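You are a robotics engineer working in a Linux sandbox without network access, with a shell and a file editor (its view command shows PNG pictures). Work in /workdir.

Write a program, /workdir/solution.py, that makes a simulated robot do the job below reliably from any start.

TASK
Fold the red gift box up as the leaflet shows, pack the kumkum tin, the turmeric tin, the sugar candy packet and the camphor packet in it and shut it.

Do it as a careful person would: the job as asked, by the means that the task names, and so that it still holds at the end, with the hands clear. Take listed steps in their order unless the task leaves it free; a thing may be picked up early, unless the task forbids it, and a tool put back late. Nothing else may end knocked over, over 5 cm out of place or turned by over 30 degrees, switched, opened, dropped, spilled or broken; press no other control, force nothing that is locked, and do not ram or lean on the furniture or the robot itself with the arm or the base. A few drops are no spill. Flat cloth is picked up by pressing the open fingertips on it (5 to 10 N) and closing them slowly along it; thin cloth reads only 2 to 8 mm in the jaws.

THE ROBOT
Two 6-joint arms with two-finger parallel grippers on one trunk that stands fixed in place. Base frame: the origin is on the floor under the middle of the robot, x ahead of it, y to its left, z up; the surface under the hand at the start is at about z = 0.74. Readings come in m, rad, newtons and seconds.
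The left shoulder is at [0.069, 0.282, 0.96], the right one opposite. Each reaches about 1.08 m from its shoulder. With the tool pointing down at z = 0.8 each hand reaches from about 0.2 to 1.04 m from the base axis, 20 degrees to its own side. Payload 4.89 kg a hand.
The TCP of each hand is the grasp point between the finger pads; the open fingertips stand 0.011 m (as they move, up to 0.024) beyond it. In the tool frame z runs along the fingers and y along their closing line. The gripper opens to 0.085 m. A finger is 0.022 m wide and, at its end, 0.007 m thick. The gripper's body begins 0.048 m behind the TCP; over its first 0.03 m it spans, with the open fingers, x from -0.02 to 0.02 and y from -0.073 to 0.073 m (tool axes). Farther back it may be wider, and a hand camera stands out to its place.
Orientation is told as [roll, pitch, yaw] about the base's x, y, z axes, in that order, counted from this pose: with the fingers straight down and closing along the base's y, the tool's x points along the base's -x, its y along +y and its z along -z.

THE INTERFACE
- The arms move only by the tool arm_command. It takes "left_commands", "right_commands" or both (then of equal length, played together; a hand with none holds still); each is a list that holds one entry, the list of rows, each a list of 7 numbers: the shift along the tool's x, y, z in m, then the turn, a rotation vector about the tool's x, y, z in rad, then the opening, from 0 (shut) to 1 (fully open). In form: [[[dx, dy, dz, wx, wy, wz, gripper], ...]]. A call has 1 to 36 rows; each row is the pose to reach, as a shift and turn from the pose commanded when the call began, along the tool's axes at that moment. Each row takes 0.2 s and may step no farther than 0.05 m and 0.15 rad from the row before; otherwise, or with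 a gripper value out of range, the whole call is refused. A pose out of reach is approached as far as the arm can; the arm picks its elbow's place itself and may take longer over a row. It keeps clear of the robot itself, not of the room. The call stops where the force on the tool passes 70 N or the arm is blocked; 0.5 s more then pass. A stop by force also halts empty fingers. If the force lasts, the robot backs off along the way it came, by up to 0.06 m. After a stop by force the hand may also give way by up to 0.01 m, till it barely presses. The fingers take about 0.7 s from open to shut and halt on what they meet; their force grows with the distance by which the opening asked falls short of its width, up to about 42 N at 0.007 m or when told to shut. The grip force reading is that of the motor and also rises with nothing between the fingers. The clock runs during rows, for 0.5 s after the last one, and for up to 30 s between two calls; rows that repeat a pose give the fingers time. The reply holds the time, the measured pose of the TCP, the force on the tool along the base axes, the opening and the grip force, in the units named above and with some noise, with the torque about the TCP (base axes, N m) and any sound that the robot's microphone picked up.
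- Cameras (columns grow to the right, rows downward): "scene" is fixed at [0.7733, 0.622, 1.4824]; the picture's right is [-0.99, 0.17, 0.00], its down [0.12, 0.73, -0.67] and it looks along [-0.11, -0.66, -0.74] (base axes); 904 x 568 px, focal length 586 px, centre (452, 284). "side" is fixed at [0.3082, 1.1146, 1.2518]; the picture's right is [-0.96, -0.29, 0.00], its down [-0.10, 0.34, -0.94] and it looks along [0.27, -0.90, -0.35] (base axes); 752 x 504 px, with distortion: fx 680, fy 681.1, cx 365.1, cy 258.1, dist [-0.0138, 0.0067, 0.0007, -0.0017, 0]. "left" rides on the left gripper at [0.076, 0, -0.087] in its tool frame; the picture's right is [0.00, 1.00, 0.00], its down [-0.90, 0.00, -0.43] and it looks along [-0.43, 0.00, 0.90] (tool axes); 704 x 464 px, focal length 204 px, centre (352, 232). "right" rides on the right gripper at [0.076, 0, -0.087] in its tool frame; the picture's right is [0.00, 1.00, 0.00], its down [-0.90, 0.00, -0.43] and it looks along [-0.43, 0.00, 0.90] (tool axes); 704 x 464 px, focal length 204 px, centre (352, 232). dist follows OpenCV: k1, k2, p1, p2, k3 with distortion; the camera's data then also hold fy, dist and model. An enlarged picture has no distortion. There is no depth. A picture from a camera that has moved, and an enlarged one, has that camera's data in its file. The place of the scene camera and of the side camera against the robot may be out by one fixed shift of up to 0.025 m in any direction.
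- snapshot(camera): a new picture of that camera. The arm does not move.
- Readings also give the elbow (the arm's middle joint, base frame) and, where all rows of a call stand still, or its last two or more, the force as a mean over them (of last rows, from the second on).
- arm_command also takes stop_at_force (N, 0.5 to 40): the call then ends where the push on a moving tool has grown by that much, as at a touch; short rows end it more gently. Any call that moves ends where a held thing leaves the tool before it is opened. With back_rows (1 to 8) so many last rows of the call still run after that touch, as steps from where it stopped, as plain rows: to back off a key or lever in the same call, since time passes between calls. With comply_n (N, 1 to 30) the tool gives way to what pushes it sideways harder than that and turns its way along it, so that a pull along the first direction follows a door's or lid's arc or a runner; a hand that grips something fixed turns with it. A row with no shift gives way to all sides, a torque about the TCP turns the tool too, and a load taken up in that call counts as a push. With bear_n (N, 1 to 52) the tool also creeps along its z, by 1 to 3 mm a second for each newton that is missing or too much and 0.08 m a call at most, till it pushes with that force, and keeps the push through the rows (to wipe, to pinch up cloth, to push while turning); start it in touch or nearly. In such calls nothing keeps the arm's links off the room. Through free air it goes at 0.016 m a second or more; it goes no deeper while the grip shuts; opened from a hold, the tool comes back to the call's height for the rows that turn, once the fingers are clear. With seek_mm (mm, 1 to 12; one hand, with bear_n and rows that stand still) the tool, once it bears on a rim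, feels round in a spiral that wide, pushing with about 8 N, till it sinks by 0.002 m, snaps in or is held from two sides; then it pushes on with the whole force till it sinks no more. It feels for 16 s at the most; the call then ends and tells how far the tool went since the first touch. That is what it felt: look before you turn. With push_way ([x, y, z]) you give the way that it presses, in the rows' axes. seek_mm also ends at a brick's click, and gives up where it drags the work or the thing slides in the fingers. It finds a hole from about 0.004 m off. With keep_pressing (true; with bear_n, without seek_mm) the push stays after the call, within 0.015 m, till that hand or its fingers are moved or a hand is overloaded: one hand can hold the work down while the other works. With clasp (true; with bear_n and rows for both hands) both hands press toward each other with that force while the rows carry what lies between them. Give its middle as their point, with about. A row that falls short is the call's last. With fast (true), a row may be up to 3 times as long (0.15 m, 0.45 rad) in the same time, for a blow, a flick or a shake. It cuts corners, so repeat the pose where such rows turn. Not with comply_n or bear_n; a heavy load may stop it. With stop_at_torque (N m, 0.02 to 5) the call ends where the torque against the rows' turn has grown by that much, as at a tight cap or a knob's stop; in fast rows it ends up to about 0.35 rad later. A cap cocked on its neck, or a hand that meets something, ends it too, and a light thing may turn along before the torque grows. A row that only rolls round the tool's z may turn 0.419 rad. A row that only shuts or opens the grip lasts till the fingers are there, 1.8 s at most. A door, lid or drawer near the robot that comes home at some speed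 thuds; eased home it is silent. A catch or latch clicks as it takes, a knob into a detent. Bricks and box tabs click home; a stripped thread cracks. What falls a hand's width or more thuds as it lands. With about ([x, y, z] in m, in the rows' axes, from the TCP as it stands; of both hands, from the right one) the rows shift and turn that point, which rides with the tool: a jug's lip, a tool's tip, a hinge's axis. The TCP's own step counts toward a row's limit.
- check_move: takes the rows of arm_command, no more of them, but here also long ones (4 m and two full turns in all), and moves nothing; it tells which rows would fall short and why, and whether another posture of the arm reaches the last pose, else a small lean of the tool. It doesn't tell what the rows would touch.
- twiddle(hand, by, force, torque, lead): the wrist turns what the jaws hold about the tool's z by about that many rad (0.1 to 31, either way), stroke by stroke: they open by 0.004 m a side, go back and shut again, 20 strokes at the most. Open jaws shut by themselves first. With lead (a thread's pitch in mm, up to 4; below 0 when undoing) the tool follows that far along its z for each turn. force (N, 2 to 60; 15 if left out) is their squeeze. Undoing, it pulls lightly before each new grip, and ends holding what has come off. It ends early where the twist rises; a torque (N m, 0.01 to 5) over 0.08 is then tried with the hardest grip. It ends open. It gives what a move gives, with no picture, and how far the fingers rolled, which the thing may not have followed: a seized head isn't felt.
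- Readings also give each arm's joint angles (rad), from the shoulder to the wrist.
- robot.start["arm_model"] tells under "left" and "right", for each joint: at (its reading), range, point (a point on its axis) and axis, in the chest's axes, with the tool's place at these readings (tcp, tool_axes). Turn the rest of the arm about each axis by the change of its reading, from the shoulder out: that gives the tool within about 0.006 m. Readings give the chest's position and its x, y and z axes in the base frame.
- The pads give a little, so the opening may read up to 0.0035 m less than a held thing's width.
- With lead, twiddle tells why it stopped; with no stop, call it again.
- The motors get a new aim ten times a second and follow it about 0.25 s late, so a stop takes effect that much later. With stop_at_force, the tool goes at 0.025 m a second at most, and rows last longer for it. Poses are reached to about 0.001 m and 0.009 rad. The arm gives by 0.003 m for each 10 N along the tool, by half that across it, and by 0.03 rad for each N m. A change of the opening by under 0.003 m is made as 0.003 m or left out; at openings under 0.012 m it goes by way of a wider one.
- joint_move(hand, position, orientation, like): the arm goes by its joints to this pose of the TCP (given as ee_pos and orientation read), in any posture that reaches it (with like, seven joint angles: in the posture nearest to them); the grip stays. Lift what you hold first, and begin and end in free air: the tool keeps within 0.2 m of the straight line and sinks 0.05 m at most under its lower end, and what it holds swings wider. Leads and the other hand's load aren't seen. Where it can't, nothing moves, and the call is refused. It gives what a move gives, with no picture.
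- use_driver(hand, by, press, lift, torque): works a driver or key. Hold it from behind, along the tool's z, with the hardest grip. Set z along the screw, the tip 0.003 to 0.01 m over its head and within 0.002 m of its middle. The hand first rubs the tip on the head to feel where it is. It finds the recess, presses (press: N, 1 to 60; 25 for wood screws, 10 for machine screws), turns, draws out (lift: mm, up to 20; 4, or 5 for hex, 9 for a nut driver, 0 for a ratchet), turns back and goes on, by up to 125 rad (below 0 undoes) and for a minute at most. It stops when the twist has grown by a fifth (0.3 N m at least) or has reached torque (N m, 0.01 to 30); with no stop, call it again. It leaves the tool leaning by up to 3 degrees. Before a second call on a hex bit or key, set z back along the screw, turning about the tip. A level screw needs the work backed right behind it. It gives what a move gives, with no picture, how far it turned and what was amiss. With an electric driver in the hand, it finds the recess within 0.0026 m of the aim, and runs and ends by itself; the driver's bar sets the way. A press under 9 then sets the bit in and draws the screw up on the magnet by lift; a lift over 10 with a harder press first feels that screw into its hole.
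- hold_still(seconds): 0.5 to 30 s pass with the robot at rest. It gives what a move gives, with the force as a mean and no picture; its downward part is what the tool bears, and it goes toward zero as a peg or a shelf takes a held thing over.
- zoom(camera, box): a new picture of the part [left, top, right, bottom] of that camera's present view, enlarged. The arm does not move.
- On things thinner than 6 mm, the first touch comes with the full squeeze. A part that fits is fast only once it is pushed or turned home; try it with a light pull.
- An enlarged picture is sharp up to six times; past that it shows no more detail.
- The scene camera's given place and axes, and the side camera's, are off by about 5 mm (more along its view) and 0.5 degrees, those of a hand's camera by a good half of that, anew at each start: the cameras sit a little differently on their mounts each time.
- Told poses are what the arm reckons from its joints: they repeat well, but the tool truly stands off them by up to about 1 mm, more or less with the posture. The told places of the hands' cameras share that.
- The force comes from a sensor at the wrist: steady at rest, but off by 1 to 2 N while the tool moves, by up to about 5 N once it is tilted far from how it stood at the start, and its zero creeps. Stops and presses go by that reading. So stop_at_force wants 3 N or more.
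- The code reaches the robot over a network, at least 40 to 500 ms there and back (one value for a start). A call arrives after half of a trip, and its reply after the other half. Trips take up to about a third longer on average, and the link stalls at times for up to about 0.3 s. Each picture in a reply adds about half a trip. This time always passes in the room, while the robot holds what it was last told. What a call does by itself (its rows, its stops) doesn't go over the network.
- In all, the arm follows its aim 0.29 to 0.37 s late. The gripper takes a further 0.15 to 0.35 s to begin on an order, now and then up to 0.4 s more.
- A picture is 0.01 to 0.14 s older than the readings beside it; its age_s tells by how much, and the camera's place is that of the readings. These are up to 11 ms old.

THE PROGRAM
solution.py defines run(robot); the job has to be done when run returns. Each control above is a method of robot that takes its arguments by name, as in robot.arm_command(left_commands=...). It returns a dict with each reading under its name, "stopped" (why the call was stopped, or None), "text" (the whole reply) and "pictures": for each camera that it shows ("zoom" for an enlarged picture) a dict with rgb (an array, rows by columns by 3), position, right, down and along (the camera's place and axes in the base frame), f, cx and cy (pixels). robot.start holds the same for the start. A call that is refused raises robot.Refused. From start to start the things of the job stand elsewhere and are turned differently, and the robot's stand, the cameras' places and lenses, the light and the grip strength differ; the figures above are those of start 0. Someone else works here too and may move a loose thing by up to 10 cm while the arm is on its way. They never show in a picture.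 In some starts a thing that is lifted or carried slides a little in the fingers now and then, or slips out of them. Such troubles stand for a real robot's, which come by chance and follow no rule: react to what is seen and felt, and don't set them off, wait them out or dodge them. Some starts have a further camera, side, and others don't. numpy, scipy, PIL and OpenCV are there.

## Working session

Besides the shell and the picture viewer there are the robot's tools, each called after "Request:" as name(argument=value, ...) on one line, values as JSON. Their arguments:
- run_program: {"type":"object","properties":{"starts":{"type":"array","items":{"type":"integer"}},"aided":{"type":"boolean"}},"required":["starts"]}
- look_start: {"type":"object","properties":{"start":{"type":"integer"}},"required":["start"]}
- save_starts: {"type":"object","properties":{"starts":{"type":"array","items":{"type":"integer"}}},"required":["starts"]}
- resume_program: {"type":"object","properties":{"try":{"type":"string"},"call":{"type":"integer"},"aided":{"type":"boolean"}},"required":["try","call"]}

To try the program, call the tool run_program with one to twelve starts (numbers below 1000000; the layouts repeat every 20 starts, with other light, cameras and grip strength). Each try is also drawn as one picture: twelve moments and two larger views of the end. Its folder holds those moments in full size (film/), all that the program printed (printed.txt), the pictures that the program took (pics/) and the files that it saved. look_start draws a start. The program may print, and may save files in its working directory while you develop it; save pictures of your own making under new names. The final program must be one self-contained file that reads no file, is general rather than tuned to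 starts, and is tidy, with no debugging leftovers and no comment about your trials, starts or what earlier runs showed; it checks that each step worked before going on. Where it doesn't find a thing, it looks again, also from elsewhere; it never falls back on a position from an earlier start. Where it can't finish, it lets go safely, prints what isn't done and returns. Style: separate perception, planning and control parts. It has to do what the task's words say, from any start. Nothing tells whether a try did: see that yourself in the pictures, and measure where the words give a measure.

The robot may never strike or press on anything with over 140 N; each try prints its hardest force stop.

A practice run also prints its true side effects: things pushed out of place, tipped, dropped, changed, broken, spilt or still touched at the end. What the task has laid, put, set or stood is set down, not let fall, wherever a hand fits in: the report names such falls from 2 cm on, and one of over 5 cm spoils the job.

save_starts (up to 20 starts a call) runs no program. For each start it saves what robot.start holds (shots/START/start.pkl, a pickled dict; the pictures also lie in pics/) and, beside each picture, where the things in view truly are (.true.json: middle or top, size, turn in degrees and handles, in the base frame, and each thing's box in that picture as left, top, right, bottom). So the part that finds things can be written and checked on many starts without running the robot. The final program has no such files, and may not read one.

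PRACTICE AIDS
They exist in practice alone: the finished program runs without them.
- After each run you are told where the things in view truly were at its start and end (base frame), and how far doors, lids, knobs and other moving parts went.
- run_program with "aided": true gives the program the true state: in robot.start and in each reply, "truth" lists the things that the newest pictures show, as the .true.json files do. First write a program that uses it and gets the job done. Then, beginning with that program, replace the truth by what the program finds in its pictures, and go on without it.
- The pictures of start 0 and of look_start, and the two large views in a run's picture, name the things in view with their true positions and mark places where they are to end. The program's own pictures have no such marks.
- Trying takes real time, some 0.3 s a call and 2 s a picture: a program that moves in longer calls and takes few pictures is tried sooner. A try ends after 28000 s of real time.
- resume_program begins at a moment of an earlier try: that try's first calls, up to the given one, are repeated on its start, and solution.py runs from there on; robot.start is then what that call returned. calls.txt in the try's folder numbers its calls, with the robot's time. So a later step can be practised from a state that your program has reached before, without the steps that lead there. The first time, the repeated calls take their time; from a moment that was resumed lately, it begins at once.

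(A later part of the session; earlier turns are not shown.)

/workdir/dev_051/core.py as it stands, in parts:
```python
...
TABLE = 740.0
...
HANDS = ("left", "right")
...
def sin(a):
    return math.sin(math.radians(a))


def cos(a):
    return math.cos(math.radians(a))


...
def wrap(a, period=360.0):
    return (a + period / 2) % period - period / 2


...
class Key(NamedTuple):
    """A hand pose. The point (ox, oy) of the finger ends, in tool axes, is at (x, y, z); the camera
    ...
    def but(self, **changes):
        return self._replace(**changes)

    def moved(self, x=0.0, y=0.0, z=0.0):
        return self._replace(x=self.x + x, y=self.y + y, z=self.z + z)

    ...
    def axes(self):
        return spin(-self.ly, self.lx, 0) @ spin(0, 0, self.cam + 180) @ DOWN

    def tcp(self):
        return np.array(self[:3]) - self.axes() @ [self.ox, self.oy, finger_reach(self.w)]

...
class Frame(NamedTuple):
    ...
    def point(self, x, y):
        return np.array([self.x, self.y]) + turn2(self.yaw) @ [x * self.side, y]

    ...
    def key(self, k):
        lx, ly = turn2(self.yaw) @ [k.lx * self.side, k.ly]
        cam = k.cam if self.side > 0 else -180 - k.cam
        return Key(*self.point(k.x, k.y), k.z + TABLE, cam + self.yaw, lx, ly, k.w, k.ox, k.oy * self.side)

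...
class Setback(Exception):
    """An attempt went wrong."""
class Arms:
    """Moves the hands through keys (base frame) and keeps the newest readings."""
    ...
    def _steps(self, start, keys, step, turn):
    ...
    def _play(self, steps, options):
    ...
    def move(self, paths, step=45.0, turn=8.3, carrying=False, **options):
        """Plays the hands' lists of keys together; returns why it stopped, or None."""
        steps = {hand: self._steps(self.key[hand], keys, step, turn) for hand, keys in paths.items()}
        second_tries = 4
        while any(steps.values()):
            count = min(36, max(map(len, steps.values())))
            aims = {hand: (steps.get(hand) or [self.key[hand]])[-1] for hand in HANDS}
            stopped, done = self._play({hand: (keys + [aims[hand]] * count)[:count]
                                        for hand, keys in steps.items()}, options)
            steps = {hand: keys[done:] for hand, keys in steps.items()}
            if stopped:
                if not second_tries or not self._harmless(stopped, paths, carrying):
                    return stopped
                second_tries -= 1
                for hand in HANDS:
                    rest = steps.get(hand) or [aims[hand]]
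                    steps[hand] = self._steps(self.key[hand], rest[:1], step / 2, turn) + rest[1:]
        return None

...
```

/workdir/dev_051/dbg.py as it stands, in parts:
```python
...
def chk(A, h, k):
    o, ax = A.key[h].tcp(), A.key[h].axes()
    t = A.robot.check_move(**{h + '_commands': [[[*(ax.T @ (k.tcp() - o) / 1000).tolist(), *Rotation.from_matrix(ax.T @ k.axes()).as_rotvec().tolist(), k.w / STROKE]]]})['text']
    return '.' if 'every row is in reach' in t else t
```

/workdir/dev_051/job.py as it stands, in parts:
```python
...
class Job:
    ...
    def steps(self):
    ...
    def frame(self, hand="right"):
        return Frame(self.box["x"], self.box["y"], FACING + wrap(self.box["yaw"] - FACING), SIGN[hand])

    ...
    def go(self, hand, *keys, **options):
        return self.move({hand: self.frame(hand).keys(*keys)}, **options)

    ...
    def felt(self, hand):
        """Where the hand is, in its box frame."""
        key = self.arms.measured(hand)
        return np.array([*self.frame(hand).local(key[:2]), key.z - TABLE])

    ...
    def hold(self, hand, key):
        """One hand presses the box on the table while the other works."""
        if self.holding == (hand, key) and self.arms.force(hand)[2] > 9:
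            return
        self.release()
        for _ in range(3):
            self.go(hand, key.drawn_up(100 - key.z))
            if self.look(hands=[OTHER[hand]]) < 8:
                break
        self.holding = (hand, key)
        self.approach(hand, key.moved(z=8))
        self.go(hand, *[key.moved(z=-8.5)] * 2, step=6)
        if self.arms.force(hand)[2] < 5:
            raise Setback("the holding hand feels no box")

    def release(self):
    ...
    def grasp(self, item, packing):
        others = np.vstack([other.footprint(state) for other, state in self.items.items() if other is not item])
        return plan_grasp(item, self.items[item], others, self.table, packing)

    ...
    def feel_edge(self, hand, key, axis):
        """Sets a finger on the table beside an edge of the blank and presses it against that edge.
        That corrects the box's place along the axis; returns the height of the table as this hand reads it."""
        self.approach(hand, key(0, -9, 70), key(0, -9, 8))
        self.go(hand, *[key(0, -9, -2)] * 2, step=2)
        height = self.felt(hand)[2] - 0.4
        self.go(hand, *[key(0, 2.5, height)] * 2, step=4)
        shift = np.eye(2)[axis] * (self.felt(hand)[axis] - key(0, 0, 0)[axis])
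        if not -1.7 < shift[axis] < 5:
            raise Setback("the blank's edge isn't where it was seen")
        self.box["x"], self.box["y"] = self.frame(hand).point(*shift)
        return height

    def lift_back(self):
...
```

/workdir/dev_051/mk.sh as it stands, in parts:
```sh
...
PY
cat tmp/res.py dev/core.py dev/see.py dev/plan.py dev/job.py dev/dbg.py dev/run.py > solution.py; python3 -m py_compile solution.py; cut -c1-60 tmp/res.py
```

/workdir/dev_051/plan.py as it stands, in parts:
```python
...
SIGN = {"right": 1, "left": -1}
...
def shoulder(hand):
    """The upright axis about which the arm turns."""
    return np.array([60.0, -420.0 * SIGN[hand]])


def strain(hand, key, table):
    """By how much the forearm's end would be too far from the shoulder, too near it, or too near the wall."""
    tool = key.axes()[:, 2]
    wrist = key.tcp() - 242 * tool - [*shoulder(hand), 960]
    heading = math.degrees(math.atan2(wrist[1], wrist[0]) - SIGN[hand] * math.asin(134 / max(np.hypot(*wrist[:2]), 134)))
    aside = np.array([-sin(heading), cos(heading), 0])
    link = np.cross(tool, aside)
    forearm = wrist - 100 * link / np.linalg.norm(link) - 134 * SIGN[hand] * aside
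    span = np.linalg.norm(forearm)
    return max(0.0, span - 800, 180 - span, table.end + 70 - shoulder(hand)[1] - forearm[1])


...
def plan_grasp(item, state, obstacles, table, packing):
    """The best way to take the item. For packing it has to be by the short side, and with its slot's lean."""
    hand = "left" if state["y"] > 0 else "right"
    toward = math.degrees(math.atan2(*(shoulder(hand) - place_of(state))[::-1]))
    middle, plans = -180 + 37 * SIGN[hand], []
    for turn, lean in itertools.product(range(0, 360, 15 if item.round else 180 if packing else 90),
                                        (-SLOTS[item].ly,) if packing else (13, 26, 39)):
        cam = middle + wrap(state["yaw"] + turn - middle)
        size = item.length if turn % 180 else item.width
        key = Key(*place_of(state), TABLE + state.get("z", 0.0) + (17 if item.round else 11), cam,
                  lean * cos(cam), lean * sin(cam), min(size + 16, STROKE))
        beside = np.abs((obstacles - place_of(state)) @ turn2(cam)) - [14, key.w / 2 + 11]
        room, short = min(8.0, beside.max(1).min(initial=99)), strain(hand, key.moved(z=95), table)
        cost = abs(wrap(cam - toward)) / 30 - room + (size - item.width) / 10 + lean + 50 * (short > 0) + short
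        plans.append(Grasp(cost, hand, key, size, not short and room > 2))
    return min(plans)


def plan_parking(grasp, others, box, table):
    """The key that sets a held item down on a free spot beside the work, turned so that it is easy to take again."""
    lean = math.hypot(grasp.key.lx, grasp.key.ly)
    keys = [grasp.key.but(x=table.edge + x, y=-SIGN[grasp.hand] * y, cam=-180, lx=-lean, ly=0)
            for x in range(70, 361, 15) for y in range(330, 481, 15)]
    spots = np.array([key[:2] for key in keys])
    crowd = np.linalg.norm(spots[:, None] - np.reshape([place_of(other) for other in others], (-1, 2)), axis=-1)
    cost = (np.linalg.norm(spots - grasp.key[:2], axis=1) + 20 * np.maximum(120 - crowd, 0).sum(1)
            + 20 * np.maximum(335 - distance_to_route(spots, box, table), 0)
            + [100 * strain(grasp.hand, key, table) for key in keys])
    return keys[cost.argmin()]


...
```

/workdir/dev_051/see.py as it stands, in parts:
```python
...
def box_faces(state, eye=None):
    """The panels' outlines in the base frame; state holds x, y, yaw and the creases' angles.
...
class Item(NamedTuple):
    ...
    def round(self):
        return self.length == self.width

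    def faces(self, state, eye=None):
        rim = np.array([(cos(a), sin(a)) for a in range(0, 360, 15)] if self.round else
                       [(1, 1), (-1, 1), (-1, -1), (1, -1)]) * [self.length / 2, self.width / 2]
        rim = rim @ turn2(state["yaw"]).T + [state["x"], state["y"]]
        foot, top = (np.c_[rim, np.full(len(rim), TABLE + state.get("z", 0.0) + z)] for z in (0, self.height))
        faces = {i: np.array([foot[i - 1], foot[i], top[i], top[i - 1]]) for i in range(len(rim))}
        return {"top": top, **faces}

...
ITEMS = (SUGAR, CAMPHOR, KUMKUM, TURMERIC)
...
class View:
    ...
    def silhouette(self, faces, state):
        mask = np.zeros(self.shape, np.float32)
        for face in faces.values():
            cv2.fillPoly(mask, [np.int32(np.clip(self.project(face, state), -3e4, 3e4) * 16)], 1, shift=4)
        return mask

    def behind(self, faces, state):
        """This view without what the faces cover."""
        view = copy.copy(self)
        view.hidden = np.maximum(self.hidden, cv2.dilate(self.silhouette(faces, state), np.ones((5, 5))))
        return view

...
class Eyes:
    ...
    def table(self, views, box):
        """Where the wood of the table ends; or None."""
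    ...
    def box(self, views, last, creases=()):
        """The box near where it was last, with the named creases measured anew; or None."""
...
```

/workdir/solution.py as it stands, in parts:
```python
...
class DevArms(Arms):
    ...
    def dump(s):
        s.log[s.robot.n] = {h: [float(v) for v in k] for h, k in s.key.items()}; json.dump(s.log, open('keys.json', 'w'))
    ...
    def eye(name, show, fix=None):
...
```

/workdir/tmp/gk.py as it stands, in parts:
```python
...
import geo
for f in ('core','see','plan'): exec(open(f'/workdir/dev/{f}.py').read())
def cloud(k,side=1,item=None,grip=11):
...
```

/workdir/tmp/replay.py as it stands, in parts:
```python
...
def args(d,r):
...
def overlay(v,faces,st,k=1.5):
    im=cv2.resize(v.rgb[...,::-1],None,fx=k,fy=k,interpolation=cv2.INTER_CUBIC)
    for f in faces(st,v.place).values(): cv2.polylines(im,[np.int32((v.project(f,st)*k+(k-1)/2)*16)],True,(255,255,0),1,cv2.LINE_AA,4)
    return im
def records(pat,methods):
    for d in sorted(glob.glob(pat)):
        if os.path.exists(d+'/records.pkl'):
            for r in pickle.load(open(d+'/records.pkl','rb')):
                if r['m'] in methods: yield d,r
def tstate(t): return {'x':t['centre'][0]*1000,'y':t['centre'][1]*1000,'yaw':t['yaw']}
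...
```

```bash
cd /workdir; sed -n '/^--- 345 /,/^--- 347 /p' runs/051_start25/texts.txt | grep -vE 'joint|elbow|chest|torque' | cut -c1-260; echo; sed -n '/^--- 155 /,/^--- 157 /p' runs/051_start39/texts.txt | grep -vE 'joint|elbow|chest|torque' | cut -c1-200 | tail -16;  grep -E '^ +\[15[2-9]\]' runs/051_start39/log.txt | cut -c1-150
```

```text
--- 345 arm_command
time_s: 660.9
left_ee_pos: [0.5646, 0.1034, 0.8102]
left_orientation: [-0.002, -0.395, -1.554]
left_force: [-2.3, 0.2, 3.0]
left_grip_width: 0.07
left_gripper_force: 0.2
right_ee_pos: [0.5709, 0.0253, 0.8887]
right_orientation: [0.068, 0.0, 1.592]
right_force: [-0.9, -1.0, 2.2]
right_grip_width: 0.036
right_gripper_force: 2.5
stopped in row 18 (right hand): the held thing left the tool; the commanded pose is now the measured one
--- 346 arm_command
time_s: 662.7
left_ee_pos: [0.565, 0.1029, 0.8102]
left_orientation: [-0.002, -0.395, -1.554]
left_force: [-1.1, 0.8, 3.3]
left_grip_width: 0.07
left_gripper_force: 0.9
right_ee_pos: [0.567, 0.0251, 0.8832]
right_orientation: [-0.001, -0.004, 1.59]
right_force: [0.6, 0.3, 1.3]
right_grip_width: 0.0347
right_gripper_force: 6.9
stopped in row 5 (left hand): the force on the tool changed by as much as was asked; the commanded pose now lies on the row's line, as far along as the tool got
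--- 347 arm_command

right_gripper_force: 17.8
--- 156 arm_command
time_s: 281.1
left_ee_pos: [0.5126, 0.0884, 0.7828]
left_orientation: [-0.018, -0.101, 0.021]
left_force: [-2.2, 4.9, 9.4]
left_grip_width: 0.0097
left_gripper_force: 27.6
right_ee_pos: [0.5194, -0.0388, 0.7683]
right_orientation: [-0.143, -0.169, 1.599]
right_force: [-0.9, -0.2, 4.8]
right_grip_width: 0.0
right_gripper_force: 22.0
stops so far: 1, the hardest at 70 N
stopped in row 5 (right hand): the force on the tool passed its limit at 70 N (the readings are from after the stop); the commanded pose is now the measured one
--- 157 arm_command
  [152] move 267s l:[-205.   -32.4    8.9] e0.4 F[ 0.2 -1.1 -0.9] w43.5/1 li=6 lt=7 lo=9
  [153] move 274s l:[-100.    -4.2   94.6] e1.1 F[-1.3 -0.3  1.5] w52.4/0 red(521,1,741,-89,0) li=3 lt=4 lo=87 f=88 lfe=89 b=89
  [154] move 278s l:[-70.5  -3.6  20.7] e2.0 F[1.1 0.8 4.8] w24.3/2 li=58 lbe=90 lt=99 lo=90
  [155] move 280s l:[-83.2  -3.4  18.1] e5.0 F[ 3.7 -1.7 10.6] w23.5/28 li=63 lt=97 lo=89
  [157] move 284s l:[-87.6  -4.5  20. ] e4.3 F[ 2.4  1.4 -6.3] w9.2/28 red(521,-2,742,-89,0) li=108 lt=72 lo=90
  [158] move 288s l:[-87.4  -4.7  64.5] e1.1 F[0.1 0.3 0.4] w0.0/21 red(521,-2,741,-89,0) li=102 lt=77
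  [159] move 290s l:[-85.9  -4.6  59.7] e9.0 F[ 0.6 -5.2 23. ] w0.0/18 li=91 lt=89
```

```bash
cd /workdir; sed -n '/== 11 /,$p' runs/051_start27/log.txt | sed -E 's/  +/ /g' | cut -c1-170 | head -24; grep -n -B14 'joint 6 at its end' runs/051_start27/texts.txt | grep -E 'right_(ee|ori|joint)' | head -6; grep -n 'item sug\|sug' runs/051_start27/log.txt | head -5 | cut -c1-200
```

```text
== 11 pack the sugar candy packet (call 224)
 [225] move 452s l:[-199.4 -44.9 170.3] e0.7 F[ 0.2 0.4 -0.6] w0.0/18 r:[200. -44.5 169.6] e0.7 F[ 0.2 0.3 -1. ] w0.0/18 
 [227] box 0.87 lr err [ 0.1 -1.3] -0.4 f=91(90) b=88(89) lid=-1(-1) (0.1s)
 [228] move 455s r:[480.9 -69.5 105.9] e0.5 F[-0.4 0.2 0.1] w64.0/0 
 [230] item 1.00 sug err [-0. -1.3] 0 (0.0s)
 [231] move 456s r:[482.7 -71.2 39. ] e0.7 F[-0.3 0.5 0.3] w64.0/0 sug(433,-434,752,180,0) 
 [232] move 458s r:[482.7 -71.2 11.1] e0.7 F[0.1 0.7 0. ] w64.0/0 sug(414,-400,752,179,0) 
 [233] move 460s r:[482.5 -70.8 10.8] e0.5 F[-0.7 0.3 -0.3] w42.0/0 
 [234] move 463s r:[482.5 -71.1 105.7] e0.7 F[ 0.1 0.2 -0.8] w64.0/0 
 [235] move 464s r:[482.5 -70.9 105.7] e0.5 F[ 0.1 0.3 -0.8] w64.0/0 
 [237] item 0.12 sug None (0.0s)
 [237] find_item 1.00 sug err [-0.8 -0.8] 0 (0.1s)
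 [238] move 470s r:[ 410.8 -109.5 106.1] e0.0 F[ 1.2 0.9 -0.4] w64.0/0 STOP right hand out of reach, approached as far as the 
SETBACK right hand out of reach, approached as far as the arm can: row 22 (row 22: joint 6 at its end (1 is at the shoulder); short by 0.002 m and 0.105 rad)
 [239] move 472s l:[-200. -45.1 239.6] e0.6 F[ 0.2 0. -0.9] w0.0/17 
 [240] move 473s l:[-199.9 -45.1 239.6] e0.4 F[ 0.4 0.1 -1. ] w0.0/18 
 [241] move 476s r:[410.4 -97.7 240.1] e0.6 F[ 0.5 -0.1 -1.1] w64.0/0 
 [242] move 482s r:[199.3 -44.6 239.6] e0.9 F[ 0.2 0.9 -0.2] w0.0/19 
 [243] move 483s l:[-200.6 -45.1 170.1] e0.6 F[ 0.4 0.2 -0.9] w0.0/18 r:[199.9 -45.1 169.6] e0.4 F[-0.4 0.2 -0.6] w0.0/19 
 [245] box 0.91 lr err [-0. -1.4] -0.4 f=91(90) b=88(89) lid=-1(-1) (0.1s)
 [246] move 485s l:[-199. -44.9 169.9] e1.1 F[ 0.2 -0.3 -0.7] w0.0/17 r:[200.1 -45.1 169.8] e0.2 F[ 0.4 -0.4 -0.1] w0.0/19 
 [248] box 0.91 lr err [-0.1 -1.4] -0.5 f=91(90) b=88(89) lid=-1(-1) (0.1s)
 [249] move 491s r:[ 383. -107.2 112.2] e0.0 F[ 0.2 0. -0.4] w61.2/0 STOP right hand out of reach, approached as far as the 
SETBACK right hand out of reach, approached as far as the arm can: row 22 (row 22: joint 6 at its end (1 is at the shoulder); short by 0.012 m and 0.14 rad)
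4223-right_ee_pos: [0.4227, -0.4093, 0.8624]
4224-right_orientation: [0.091, -0.244, 2.761]
4229-right_joint angles: [-0.298, 0.038, 0.0, 2.271, 2.058, 1.641, -3.063]
4392-right_ee_pos: [0.4255, -0.381, 0.8689]
4393-right_orientation: [0.087, -0.29, 2.836]
4398-right_joint angles: [-0.222, 0.059, 0.0, 2.22, 1.984, 1.634, -3.061]
2:  [1] move 2s r:[ 520.  -200.1  325.1] e0.1 F[-0.6 -0.2 -0.4] w85.3/0 l:[519.3 199.6 324.7] e0.9 F[ 0.3 -0.2  0.2] w85.3/0 red(515,-124,741,-135,0) sug(523,-383,752,142,0) cam(624,-425,751,100,0) ku
6:  [6] find_item 0.93 sug err [-0.3 -0.2] 1 (0.2s)
24:  [23] item 1.00 sug err [-1.5 -0.7] 0 (0.0s)
27:  [26] move 40s r:[176.8 189.9  10.7] e0.3 F[ 0.   0.1 -0.2] w48.0/14 sug(521,-384,754,142,0) 
28:  [27] move 43s r:[177.2 189.8  46.2] e0.5 F[ 0.6  0.2 -1.5] w48.0/14 sug(521,-384,789,142,0) 
```

```bash
cd /workdir; python3 - <<'E'
def sub(f,a,b,n=1):
    s=open(f).read(); assert s.count(a)>=1,(f,a); assert n==0 or s.count(a)==n,(f,a,s.count(a)); open(f,'w').write(s.replace(a,b))
sub('dev/core.py','''                    steps[hand] = self._steps(self.key[hand], rest[:1], step / 2, turn) + rest[1:]
''','''                    again = self._steps(self.key[hand], rest[:1], step / 2, turn)
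                    if hand in paths:
                        steps[hand] = again + rest[1:]
                    else:
                        self._play({hand: again + rest}, {})
''')
sub('dev/job.py','''        self.go(hand, *[key(0, 2.5, height)] * 2, step=4)
        shift = np.eye(2)[axis] * (self.felt(hand)[axis] - key(0, 0, 0)[axis])
        if not -1.7 < shift[axis] < 5:
            raise Setback("the blank's edge isn't where it was seen")
        self.box["x"], self.box["y"] = self.frame(hand).point(*shift)
        return height
''','''        for _ in range(3):
            self.go(hand, *[key(0, 2.5, height)] * 2, step=4)
            shift = np.eye(2)[axis] * (self.felt(hand)[axis] - key(0, 0, 0)[axis])
            if shift[axis] > 5:
                break
            self.box["x"], self.box["y"] = self.frame(hand).point(*shift)
            if shift[axis] > -1.5:
                return height
        raise Setback("the blank's edge isn't where it was seen")
''')
E
cat > dev/h1.py <<'E'
import pickle
def run(robot):
    A = Arms(robot); rng = np.random.default_rng(1); out = []
    A.move({h: [Key(530, -s * 250, TABLE + 170, -180)] * 2 for h, s in SIGN.items()})
    for i in range(700):
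        h = HANDS[i % 2]; x = rng.uniform(350, 520) if i % 3 else rng.uniform(520, 950); y = -SIGN[h] * rng.uniform(150, 560)
        cam = -180 + rng.uniform(-200, 200); lean = rng.choice([11, 19, 26, 39])
        k = Key(x, y, TABLE + 11, cam, lean * cos(cam), lean * sin(cam), 60)
        o, ax = A.key[h].tcp(), A.key[h].axes(); a = np.array(A.key[h]); b = np.array(k.moved(z=95))
        ks = [Key(*(a + (b - a) * t)) for t in np.linspace(0, 1, 7)[1:]] + [k]
        rows = [[*(ax.T @ (q.tcp() - o) / 1000).tolist(), *Rotation.from_matrix(ax.T @ q.axes()).as_rotvec().tolist(), .7] for q in ks]
        try: t = robot.check_move(**{h + '_commands': [rows]})['text']
        except Exception as e: t = 'REF ' + str(e)
        out.append((h, tuple(k), t))
    pickle.dump(out, open('reach.pkl', 'wb')); print(len(out))
E
cat dev/core.py dev/see.py dev/plan.py dev/h1.py > solution.py
```

```text
(no output)
```

Request:
run_program(starts=[24], aided=true)

```text
start 24: the program ran to its end; ended at 138 s after 701 calls; force stops 0; side effects: none; picture: runs/052_start24/film.png
truly, at the start (base frame, m): red gift box middle [0.469, 0.005, 0.741], turned -150.0 degrees; kumkum tin middle [0.441, 0.202, 0.752], turned 140.0 degrees; red gift box inside top [0.471, 0.002, 0.743], turned -150.0 degrees; turmeric tin middle [0.637, 0.31, 0.752], turned -128.0 degrees; sugar candy packet middle [0.407, -0.306, 0.752], turned 128.0 degrees; camphor packet middle [0.528, -0.343, 0.751], turned -78.0 degrees; red gift box left front ear middle [0.527, 0.134, 0.741], turned to -0.0 degrees (shut 90.0, open 0.0); red gift box left inner wall middle [0.627, 0.096, 0.741], turned to 0.0 degrees (shut 90.0, open 0.0); red gift box left wall top middle [0.601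, 0.081, 0.741], turned to 0.0 degrees (shut 90.0, open 0.0); red gift box left outer wall middle [0.574, 0.066, 0.741], turned to -0.0 degrees (shut 90.0, open 0.0); red gift box tuck flap middle [0.592, -0.207, 0.741], turned to -0.0 degrees (shut 90.0, open 0.0); red gift box front wall middle [0.427, 0.078, 0.741], turned to 0.0 degrees (shut 90.0, open 0.0); red gift box right lid wing middle [0.465, -0.191, 0.741], turned to 0.0 degrees (shut 90.0, open 0.0); red gift box lid middle [0.553, -0.139, 0.741], turned to -0.0 degrees (shut 90.0, open 0.0); red gift box left back ear middle [0.61, -0.009, 0.741], turned to 0.0 degrees (shut 90.0, open 0.0); red gift box left lid wing middle [0.641, -0.089, 0.741], turned to 0.0 degrees (shut 90.0, open 0.0)
truly, at the end (base frame, m): red gift box middle [0.469, 0.005, 0.741], turned -150.0 degrees; kumkum tin middle [0.441, 0.202, 0.752], turned 140.0 degrees; red gift box inside top [0.471, 0.002, 0.743], turned -150.0 degrees; turmeric tin middle [0.637, 0.31, 0.752], turned -128.0 degrees; sugar candy packet middle [0.407, -0.306, 0.752], turned 128.0 degrees; camphor packet middle [0.528, -0.343, 0.751], turned -78.0 degrees; red gift box tuck flap middle [0.592, -0.207, 0.741], turned to -0.0 degrees (shut 90.0, open 0.0); red gift box right lid wing middle [0.465, -0.191, 0.741], turned to 0.0 degrees (shut 90.0, open 0.0); red gift box lid middle [0.553, -0.139, 0.741], turned to -0.0 degrees (shut 90.0, open 0.0); red gift box left front ear middle [0.527, 0.134, 0.741], turned to -0.0 degrees (shut 90.0, open 0.0); red gift box right back ear middle [0.411, -0.124, 0.741], turned to 0.0 degrees (shut 90.0, open 0.0); red gift box left inner wall middle [0.627, 0.096, 0.741], turned to 0.0 degrees (shut 90.0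, open 0.0); red gift box left wall top middle [0.601, 0.081, 0.741], turned to 0.0 degrees (shut 90.0, open 0.0); red gift box back wall middle [0.511, -0.068, 0.741], turned to -0.0 degrees (shut 90.0, open 0.0); red gift box left outer wall middle [0.574, 0.066, 0.741], turned to -0.0 degrees (shut 90.0, open 0.0); red gift box left lid wing middle [0.641, -0.089, 0.741], turned to 0.0 degrees (shut 90.0, open 0.0)
truly, parts that move: red gift box left front ear turns from 90 (shut) to 0 (open) degrees: -0 at the start, -0 to -0 on the way, -0 at the end; red gift box left inner wall turns from 90 (shut) to 0 (open) degrees: 0 at the start, 0 to 0 on the way, 0 at the end; red gift box left wall top turns from 90 (shut) to 0 (open) degrees: 0 at the start, 0 to 0 on the way, 0 at the end; red gift box left outer wall turns from 90 (shut) to 0 (open) degrees: -0 at the start, -0 to -0 on the way, -0 at the end; red gift box tuck flap turns from 90 (shut) to 0 (open) degrees: -0 at the start, -0 to -0 on the way, -0 at the end; red gift box front wall turns from 90 (shut) to 0 (open) degrees: 0 at the start, 0 to 0 on the way, 0 at the end; red gift box right lid wing turns from 90 (shut) to 0 (open) degrees: 0 at the start, 0 to 0 on the way, 0 at the end; red gift box lid turns from 90 (shut) to 0 (open) degrees: -0 at the start, -0 to -0 on the way, -0 at the end
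700
```

```bash
cd /workdir/tmp; cat > h1a.py <<'E'
import pickle,collections,re
for f in ('core','see','plan'): exec(open(f'/workdir/dev/{f}.py').read())
D=pickle.load(open('/workdir/runs/052_start24/reach.pkl','rb'))
def feat(hand,key):
    tool = key.axes()[:, 2]
    wrist = key.tcp() - 242 * tool - [*shoulder(hand), 960]
    r=np.hypot(*wrist[:2])
    heading = math.degrees(math.atan2(wrist[1], wrist[0]) - SIGN[hand] * math.asin(134 / max(r, 134)))
    aside = np.array([-sin(heading), cos(heading), 0])
    link = np.cross(tool, aside)
    forearm = wrist - 100 * link / np.linalg.norm(link) - 134 * SIGN[hand] * aside
    lk=link/np.linalg.norm(link); x=key.axes()[:,0]
    roll=math.degrees(math.atan2(np.cross(lk,x)@tool,lk@x))
    return np.linalg.norm(forearm), key.cam+180-heading, r, heading, roll
C=collections.defaultdict(list)
for h,k,t in D:
    k=Key(*k); kind='ok' if 'every row is in reach' in t else re.sub(r'[-\d.]+','#',re.sub(r'joint (\d)',lambda m:'joint_'+'abcdefg'[int(m[1])-1],t))
    kind=' / '.join(sorted(set(re.findall(r'row #: ([^;,)]*)',kind)))) or kind[:80]
    a,b=feat(h,k),feat(h,k.moved(z=95)); C[kind].append((min(a[0],b[0]),max(a[0],b[0]),a[1],a[2],a[3],h,k))
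for kind,v in C.items():
    a=np.array([x[:5] for x in v]); print(len(v),kind[:100],'| minspan',a[:,0].min().round(),a[:,0].max().round(),'maxspan',a[:,1].max().round(),'|roll|',abs(a[:,2]).min().round(),abs(a[:,2]).max().round(),'r',a[:,3].min().round(),a[:,3].max().round())
bad=[(kind[:40],x) for kind,v in C.items() if kind!='ok' for x in v if x[0]>180 and x[1]<800 and abs(x[2])<165]
for kind,x in bad[:25]: print(kind,np.round(x[:5]),x[5],np.round(x[6][:6]))
print(len(bad)); ok=sorted(x[0] for x in C['ok']); print(np.round(ok[:20]))
E
python3 h1a.py
```

```text
598 ok | minspan 151.0 808.0 maxspan 820.0 |roll| 1.0 217.0 r 269.0 912.0
30 the arm would meet the robot's body | minspan 41.0 154.0 maxspan 191.0 |roll| 1.0 86.0 r 165.0 280.0
20 joint_c at its end (# is at the shoulder | minspan 809.0 963.0 maxspan 973.0 |roll| 132.0 206.0 r 908.0 1049.0
52 joint_f at its end (# is at the shoulder | minspan 241.0 774.0 maxspan 788.0 |roll| 142.0 216.0 r 357.0 876.0
joint_f at its end (# is at the shoulder [669. 683. 164. 758.  20.] left [643. 538. 751.   5.  39.   3.]
joint_f at its end (# is at the shoulder [ 491.  510. -158.  583.  -22.] right [ 473. -506.  751. -360.   39.   -0.]
joint_f at its end (# is at the shoulder [ 392.  419. -154.  500.  -29.] right [ 463. -530.  751. -362.   19.   -1.]
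joint_f at its end (# is at the shoulder [254. 292. 142. 370.  39.] left [363. 533. 751.   1.  11.   0.]
joint_f at its end (# is at the shoulder [436. 460. 152. 544.  29.] left [501. 560. 751.   1.  19.   0.]
joint_f at its end (# is at the shoulder [506. 527. 165. 607.  17.] left [551. 464. 751.   2.  26.   1.]
joint_f at its end (# is at the shoulder [ 427.  452. -164.  533.  -28.] right [ 496. -527.  751. -372.   19.   -4.]
7
[151. 154. 155. 155. 156. 158. 160. 165. 166. 168. 168. 169. 172. 172.
 175. 176. 176. 177. 177. 177.]
```

```bash
cd /workdir; python3 - <<'E'
def sub(f,a,b,n=1):
    s=open(f).read(); assert s.count(a)>=1,(f,a); assert n==0 or s.count(a)==n,(f,a,s.count(a)); open(f,'w').write(s.replace(a,b))
sub('dev/core.py','''            count = min(36, max(map(len, steps.values())))
''','''            half_turn = any(abs(key.cam - self.key[hand].cam) > 160 for hand, keys in steps.items() for key in keys)
            count = min(18 if half_turn else 36, max(map(len, steps.values())))
''')
sub('dev/plan.py','''    """By how much the forearm's end would be too far from the shoulder, too near it, or too near the wall."""''','''    """By how much the forearm's end would be too far from the shoulder, too near it or too near the wall,
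    or the wrist rolled too far."""''')
sub('dev/plan.py','''    return max(0.0, span - 800, 180 - span, table.end + 70 - shoulder(hand)[1] - forearm[1])
''','''    return max(0.0, span - 800, 162 - span, table.end + 70 - shoulder(hand)[1] - forearm[1],
               abs(key.cam + 180 - heading) - 165)


def lifting_strain(hand, key, table):
    return max(strain(hand, key.moved(z=z), table) for z in (0, 95))
''')
sub('dev/plan.py','strain(hand, key.moved(z=95), table)\n        cost','lifting_strain(hand, key, table)\n        cost')
sub('dev/plan.py','''            + [100 * strain(grasp.hand, key, table) for key in keys])''','''            + [100 * (lifting_strain(grasp.hand, key, table) + strain(grasp.hand, key.but(lx=-28), table)) for key in keys])''')
sub('dev/plan.py','''    middle, plans = -180 + 37 * SIGN[hand], []''','''    middle, plans = wrap(toward + 180) - 180 - 15 * SIGN[hand], []''')
E
python3 tmp/t8.py 2>&1 | tail -22 | cut -c1-150; for r in runs/051*; do grep -hE '\] packed' $r/log.txt | sed -E 's/ +\[[0-9]+\] packed //; s/ \([0-9.]+s\)//; s/err //; s/  +/ /g' | tr '\n' ';'; echo; done
```

```text
0 y=40 t/13>(355,420) k/13>(100,390) c/13>(190,-345) | turn 39 turn 84 0.3s
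1 y=0 k/13>(145,345) t/13>(265,330) | turn -61 0.2s
2 y=40 k/13>(85,375) t/13>(355,330) c/13>(280,-330) | turn 17 0.3s
3 y=0 k/13>(265,330) t/13>(355,420) c/13>(280,-330) | turn 21 0.3s
4 y=0 k/13>(130,345) s/13>(145,-450) | turn 60 0.2s
5 y=0 k/13>(265,330) t/13>(85,345) | turn 83 0.2s
6 y=0 t/13>(265,345) k/13>(145,375) | turn -24 0.2s
7 y=0 k/13>(160,345) s/13>(100,-480) c/13>(265,-480) | turn 45 0.2s
8 y=0 k/13>(355,360) s/13>(280,-330) c/13>(160,-345) | turn 15 0.2s
9 y=40 t/13>(355,330) s/13>(85,-330) c/13>(355,-330) | turn 64 turn 84 0.2s
10 y=0 t/13>(160,375) k/13>(295,360) s/13>(265,-330) c/13>(70,-330) | turn 62 0.3s
11 y=0 s/13>(325,-345) c/13>(205,-375) | turn 51 turn 84 0.1s
12 y=-110 t/13>(160,390) k/13>(355,330) c/13>(70,-435) |s! turn -70 turn -84 0.3s
13 y=40 t/13>(295,405) k/13>(145,405) c/13>(280,-345) | turn 71 0.2s
14 y=0 k/13>(175,345) s/13>(70,-345) c/13>(310,-330) | turn -26 turn -84 0.2s
15 y=0 k/13>(85,360) t/13>(310,405) c/13>(70,-345) | turn -36 0.3s
16 y=0 k/13>(295,330) t/13>(175,345) | turn 18 turn 84 0.2s
17 y=0 t/13>(325,330) k/13>(190,345) c/13>(310,-420) | turn -1 0.2s
18 y=0 k/13>(85,345) t/13>(265,330) | turn -14 0.2s
19 y=0 k/13>(70,345) t/13>(355,330) c/13>(340,-330) | turn -8 0.2s
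0.95 sug [-0.1 0.7] 0;0.57 sug [-21.9 0.7] -1;0.61 cam [-0.8 0.1] 0;0.67 cam [-0.6 0.4] 0;0.45 tur [-0.9 0.8] 0;0.24 kum [-0.5 0.8] 0;
0.96 sug [0.7 0.6] 0;0.95 sug [0.4 0. ] -0;0.52 cam [0.2 0.1] -0;0.65 cam [0.9 0. ] -1;0.46 tur [0.5 0.8] 0;0.22 kum [ 1.7 -0.5] 0;
0.46 sug [4.9 0.7] -1;0.92 sug [ 0.4 -0.1] -0;0.58 cam [0.2 0.6] 0;0.63 cam [0.7 0.9] -1;0.45 tur [0.3 0.2] 0;0.20 kum [1.9 0.1] 0;
0.91 sug [-0.9 0.8] -1;0.84 sug [-0.9 1. ] -0;0.64 cam [0.5 1. ] -0;0.70 cam [0.4 0.5] -0;0.43 tur None;0.21 kum [0.1 0.4] 0;

0.89 sug [-0.6 -0.3] -1;0.84 sug [-0.8 0.1] 0;0.59 cam [-0.6 -0.2] -0;0.67 cam [-0.4 -0.1] 0;0.32 tur None;0.22 kum [-0.9 -0.1] 0;
0.00 sug None;0.00 sug None;0.44 cam None;0.39 cam None;0.00 tur None;0.16 kum [ 1.2 -0.3] 0;
0.67 sug [0.6 0.5] 1;0.74 sug [1.3 1.3] 0;0.77 cam [1. 1.2] -0;0.70 cam [1.1 1. ] -0;0.58 tur [1.1 1. ] 0;0.23 kum [ 0.8 -0.1] 0;
```

```bash
cd /workdir; grep -E '\] packed' runs/051_start29/log.txt runs/051_start21/log.txt runs/051_start28/log.txt| cut -c1-90; ls runs/051_start29/pics | grep png | tail -42 | tr '\n' ' '; cat tmp/replay.py
```

```text
runs/051_start29/log.txt:  [282] packed 0.00 sug None (0.2s)
runs/051_start29/log.txt:  [297] packed 0.00 sug None (0.2s)
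runs/051_start29/log.txt:  [316] packed 0.44 cam None (0.2s)
runs/051_start29/log.txt:  [331] packed 0.39 cam None (0.2s)
runs/051_start29/log.txt:  [350] packed 0.00 tur None (0.0s)
runs/051_start29/log.txt:  [369] packed 0.16 kum err [ 1.2 -0.3] 0 (0.0s)
runs/051_start21/log.txt:  [232] packed 0.95 sug err [-0.1  0.7] 0 (0.2s)
runs/051_start21/log.txt:  [247] packed 0.57 sug err [-21.9   0.7] -1 (0.2s)
runs/051_start21/log.txt:  [266] packed 0.61 cam err [-0.8  0.1] 0 (0.2s)
runs/051_start21/log.txt:  [281] packed 0.67 cam err [-0.6  0.4] 0 (0.2s)
runs/051_start21/log.txt:  [300] packed 0.45 tur err [-0.9  0.8] 0 (0.1s)
runs/051_start21/log.txt:  [319] packed 0.24 kum err [-0.5  0.8] 0 (0.0s)
runs/051_start28/log.txt:  [237] packed 0.89 sug err [-0.6 -0.3] -1 (0.2s)
runs/051_start28/log.txt:  [252] packed 0.84 sug err [-0.8  0.1] 0 (0.2s)
runs/051_start28/log.txt:  [271] packed 0.59 cam err [-0.6 -0.2] -0 (0.2s)
runs/051_start28/log.txt:  [286] packed 0.67 cam err [-0.4 -0.1] 0 (0.2s)
runs/051_start28/log.txt:  [305] packed 0.32 tur None (0.1s)
runs/051_start28/log.txt:  [324] packed 0.22 kum err [-0.9 -0.1] 0 (0.0s)
326_zoom.png 329_right.png 339_left.png 340_right.png 341_zoom.png 342_zoom.png 344_left.png 345_right.png 347_right.png 348_zoom.png 359_left.png 360_right.png 361_zoom.png 362_zoom.png 365_left.png 375_left.png 376_right.png 377_zoom.png 378_zoom.png 380_left.png 381_right.png 383_left.png 384_zoom.png 394_left.png 395_right.png 396_zoom.png 397_zoom.png 399_left.png 401_right.png 403_left.png 404_zoom.png 414_left.png 415_right.png 416_zoom.png 417_zoom.png 420_right.png 425_right.png 434_left.png 435_right.png 438_right.png 450_left.png 451_right.png """replay recorded Eyes calls: python3 tmp/replay.py 'runs/046*' method[,method] [-v]"""
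import sys,time,glob,pickle,json,os
for f in ('core','see','plan'): exec(open(f'/workdir/dev/{f}.py').read())
np.set_printoptions(precision=1,suppress=True,linewidth=200)
SH = {'front': 'f', 'back': 'b', 'lid': 'lid', 'flap': 'tuck'}
for _s in ('left', 'right'):
    for _k, _v in {'front ear': 'fe', 'back ear': 'be', 'outer': 'o', 'top': 't', 'inner': 'i', 'wing': 'w'}.items(): SH[f'{_s} {_k}'] = _s[0] + _v
IT={i.name:i for i in ITEMS}; _idx={}
def picture(d,tag):
    if d not in _idx: _idx[d]=[(f,json.load(open(f))) for f in sorted(glob.glob(d+'/pics/*.json')) if 'true' not in f]
    c=[(f,j) for f,j in _idx[d] if abs(j['f']-tag[1])<.5 and np.abs(np.array(j['position'])-tag[3]).max()<3e-4]
    for f,j in c:
        rgb=cv2.imread(f[:-4]+'png')[...,::-1]
        if int(rgb[::16,::16].sum())==tag[4]: return {**j,'rgb':np.ascontiguousarray(rgb),'file':f}
    raise KeyError(tag)
def args(d,r):
    out=[]
    for k,x in r['a']:
        if k=='views':
            V=[]
            for t in x: p=picture(d,t); v=View(t[0],p); v.rgb=p['rgb']; v.file=p['file']; V.append(v)
            out.append(V)
        elif k=='table' or r['m']=='find_item' and isinstance(x,float): out.append(Table(*x) if k=='table' else Table(x,-690))
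        else: out.append(IT[x] if k=='item' else {IT[n]:s for n,s in x.items()} if k=='packed' else x)
    return out
def overlay(v,faces,st,k=1.5):
    im=cv2.resize(v.rgb[...,::-1],None,fx=k,fy=k,interpolation=cv2.INTER_CUBIC)
    for f in faces(st,v.place).values(): cv2.polylines(im,[np.int32((v.project(f,st)*k+(k-1)/2)*16)],True,(255,255,0),1,cv2.LINE_AA,4)
    return im
def records(pat,methods):
    for d in sorted(glob.glob(pat)):
        if os.path.exists(d+'/records.pkl'):
            for r in pickle.load(open(d+'/records.pkl','rb')):
                if r['m'] in methods: yield d,r
def tstate(t): return {'x':t['centre'][0]*1000,'y':t['centre'][1]*1000,'yaw':t['yaw']}
def judge(d,r):
    a=args(d,r); E=Eyes(None); E.mounts=r['mounts']; E.share=0; t0=time.time(); o=getattr(E,r['m'].replace('table_edge','table'))(*a); dt=time.time()-t0
    tag=f"{d[5:]}[{r['n']}] {r['m']} {E.share:.2f}"
    if r['m'].startswith('table'): return 50,f'{tag} {o}'
    name=a[0].name if isinstance(a[0],Item) else 'red gift box'
    if not o: return 99,f'{tag} {name[:3]} None'
    if name not in r['truth']: return 0,f'{tag} {name[:3]} {o}'
    t=tstate(r['truth'][name]); b=Frame(*tstate(r['truth']['red gift box']).values()); e=b.local(place_of(o))-b.local(place_of(t))
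    dy=0 if name.endswith('tin') else wrap(o['yaw']-t['yaw'],180); bad=max(np.abs(e).max(),abs(dy)*(2 if name[0]=='r' else .5)); s=''
    if r['m']=='box':
        for n in (a[2] if len(a)>2 else ()): s+=f" {SH[n]}={o[n]:.0f}({r['ang'].get(SH[n],0):.0f})"; bad=max(bad,abs(o[n]-r['ang'].get(SH[n],0))/4)
        s=' '+''.join(v.hand[0] for v in a[1-1])+s
    return bad,f'{tag} {name[:3]} {e} {dy:.1f}{s} {dt:.1f}s'
if __name__=='__main__':
    from multiprocessing import Pool
    lim=float(sys.argv[3]) if len(sys.argv)>3 else 2.5; cv2.setNumThreads(1)
    R=list(records(sys.argv[1],sys.argv[2].split(',')))
    if len(sys.argv)>4: R=[(d,r) for d,r in R if eval(sys.argv[4])]
    with Pool(2) as p: res=p.starmap(judge,R)
    for bad,s in res:
        if bad>=lim: print(s)
    b=np.array([x[0] for x in res]); print(len(b),'cases; error quantiles',np.quantile(b,[.5,.9,.99]),'none',(b==99).sum())
```

```bash
cd /workdir/tmp; cat > v1.py <<'E'
from replay import *
ims=[]
for spec in sys.argv[1:]:
    run,n=spec.split(':')
    for d,r in records('/workdir/runs/'+run,['packed']):
        if r['n']==int(n):
            a=args(d,r); it=a[0]; st={**r['mounts'],**tstate(r['truth'][it.name]),'z':3}
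            row=[cv2.resize(overlay(v,it.top,st,1),(400,300),interpolation=cv2.INTER_AREA) for v in a[1]]
            row+=[cv2.resize(cv2.cvtColor(np.uint8(127+127*v.colours[it.colour]),cv2.COLOR_GRAY2BGR),(400,300),interpolation=cv2.INTER_AREA) for v in a[1]]
            ims.append(np.hstack(row))
cv2.imwrite('v1.png',np.vstack(ims))
E
python3 v1.py 051_start29:297 051_start29:350 051_start21:247 051_start28:305
```

```text
(no output)
```

View /workdir/tmp/v1.png

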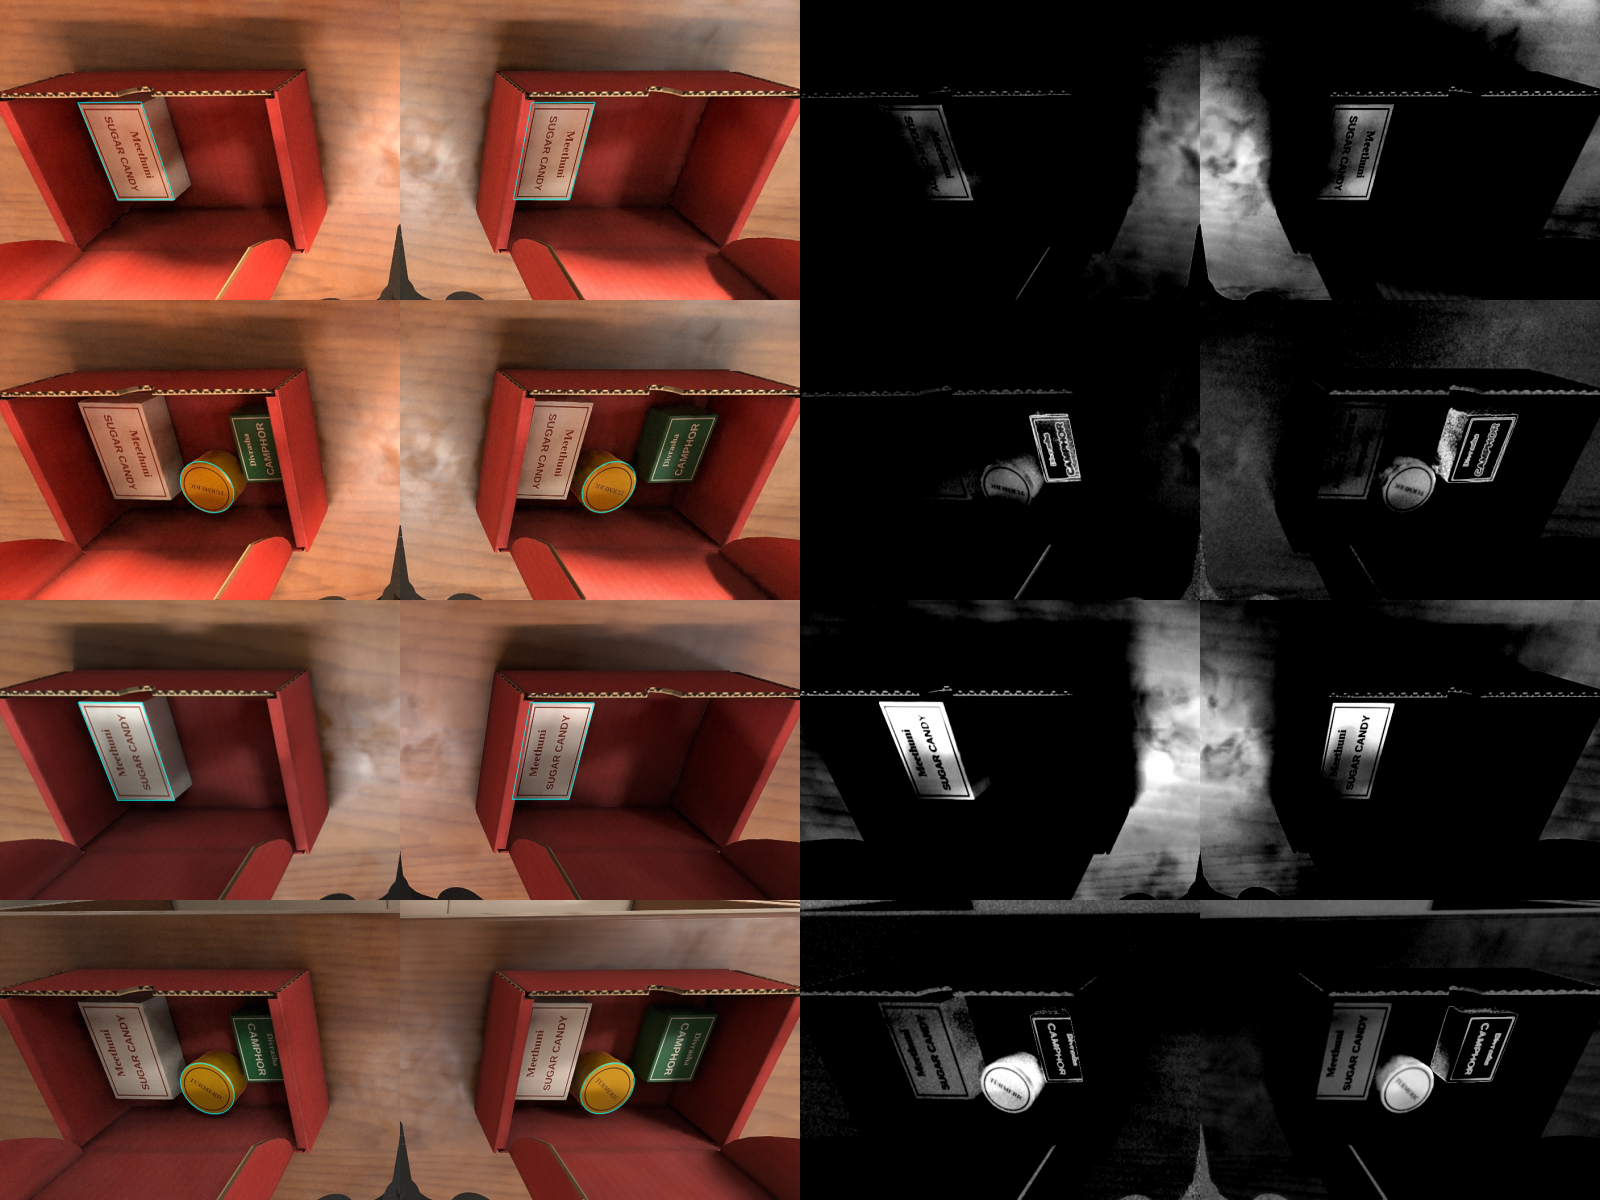

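```bash
cd /workdir/tmp; cat > v2.py <<'E'
from replay import *
import collections
S=collections.defaultdict(list)
for pat in ('047*','048*','051*'):
  for d,r in records('/workdir/runs/'+pat,['packed']):
    try: a=args(d,r)
    except KeyError: continue
    it=a[0]; t=r['truth'].get(it.name); b=r['truth']['red gift box']
    if not t or t['tilt'] or math.dist(t['centre'][:2],b['centre'][:2])>.08 or t['centre'][2]>.757: continue
    st={**r['mounts'],**tstate(t),'z':3}; faces=box_faces(a[2])
    for v in a[1]:
        rgb=cv2.GaussianBlur(v.rgb.astype(np.float32),(0,0),1.5)+1
        hid=v.behind({n:faces[n] for n in ('front',f'{v.hand} outer',f'{v.hand} top')},r['mounts']).hidden
        oth=sum(v.silhouette(o.faces({**tstate(r['truth'][o.name]),'z':3}),r['mounts']) for o in ITEMS if o.name in r['truth'] and o is not it)
        top=v.silhouette(it.top(st),st); al=v.silhouette(it.faces(st),st); fl=v.silhouette({'f':faces['floor']},st)
        for nm,m in ((it.name[:3]+' top',top),(it.name[:3]+' side',al-top),('floor',fl*(1-al))):
            m=cv2.erode(np.uint8(m*(hid==0)*(oth==0)),np.ones((9,9)))>0
            if m.sum()>200:
                p=rgb[m]; S[nm].append([*np.quantile(p[:,1]/p[:,0],[.15,.85]),*np.quantile(p[:,2]/p[:,1],[.15,.85]),np.median(p[:,0])])
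np.set_printoptions(precision=2)
for k,v in sorted(S.items()):
    v=np.array(v); print(f'{k:9}',len(v),'g/r lo',np.quantile(v[:,0],[0,.1,.5]),'hi',np.quantile(v[:,1],[.5,.9,1]),'b/g lo',np.quantile(v[:,2],[0,.1,.5]),'hi',np.quantile(v[:,3],[.5,.9,1]),'r',np.quantile(v[:,4],[0,.5,1]).round())
E
python3 v2.py
```

```text
cam side  60 g/r lo [0.27 0.45 0.83] hi [1.44 1.8  1.96] b/g lo [0.41 0.44 0.52] hi [0.6  0.68 0.81] r [ 4. 13. 27.]
cam top   60 g/r lo [0.8  0.99 1.08] hi [1.8  2.27 2.45] b/g lo [0.47 0.51 0.56] hi [0.78 0.81 0.84] r [27. 44. 80.]
floor     178 g/r lo [0.14 0.2  0.25] hi [0.37 0.41 0.43] b/g lo [0.53 0.63 0.72] hi [0.87 0.9  0.94] r [ 22.  58. 113.]
kum side  30 g/r lo [0.08 0.1  0.12] hi [0.22 0.42 0.45] b/g lo [0.57 0.64 0.71] hi [0.89 1.04 1.14] r [28. 40. 58.]
kum top   30 g/r lo [0.24 0.27 0.36] hi [0.61 0.66 0.71] b/g lo [0.5  0.54 0.62] hi [0.97 1.02 1.07] r [ 84. 106. 139.]
sug side  54 g/r lo [0.28 0.33 0.52] hi [0.79 0.93 0.95] b/g lo [0.6  0.64 0.77] hi [0.86 0.91 0.95] r [ 26.  79. 151.]
sug top   60 g/r lo [0.57 0.73 0.8 ] hi [0.91 0.95 0.98] b/g lo [0.73 0.79 0.86] hi [0.89 0.91 0.95] r [122. 148. 216.]
tur side  28 g/r lo [0.34 0.38 0.5 ] hi [0.65 0.72 0.74] b/g lo [0.03 0.04 0.07] hi [0.19 0.36 0.41] r [ 46.  72. 115.]
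tur top   28 g/r lo [0.46 0.61 0.67] hi [0.71 0.75 0.78] b/g lo [0.05 0.06 0.1 ] hi [0.21 0.31 0.32] r [119. 148. 177.]
```

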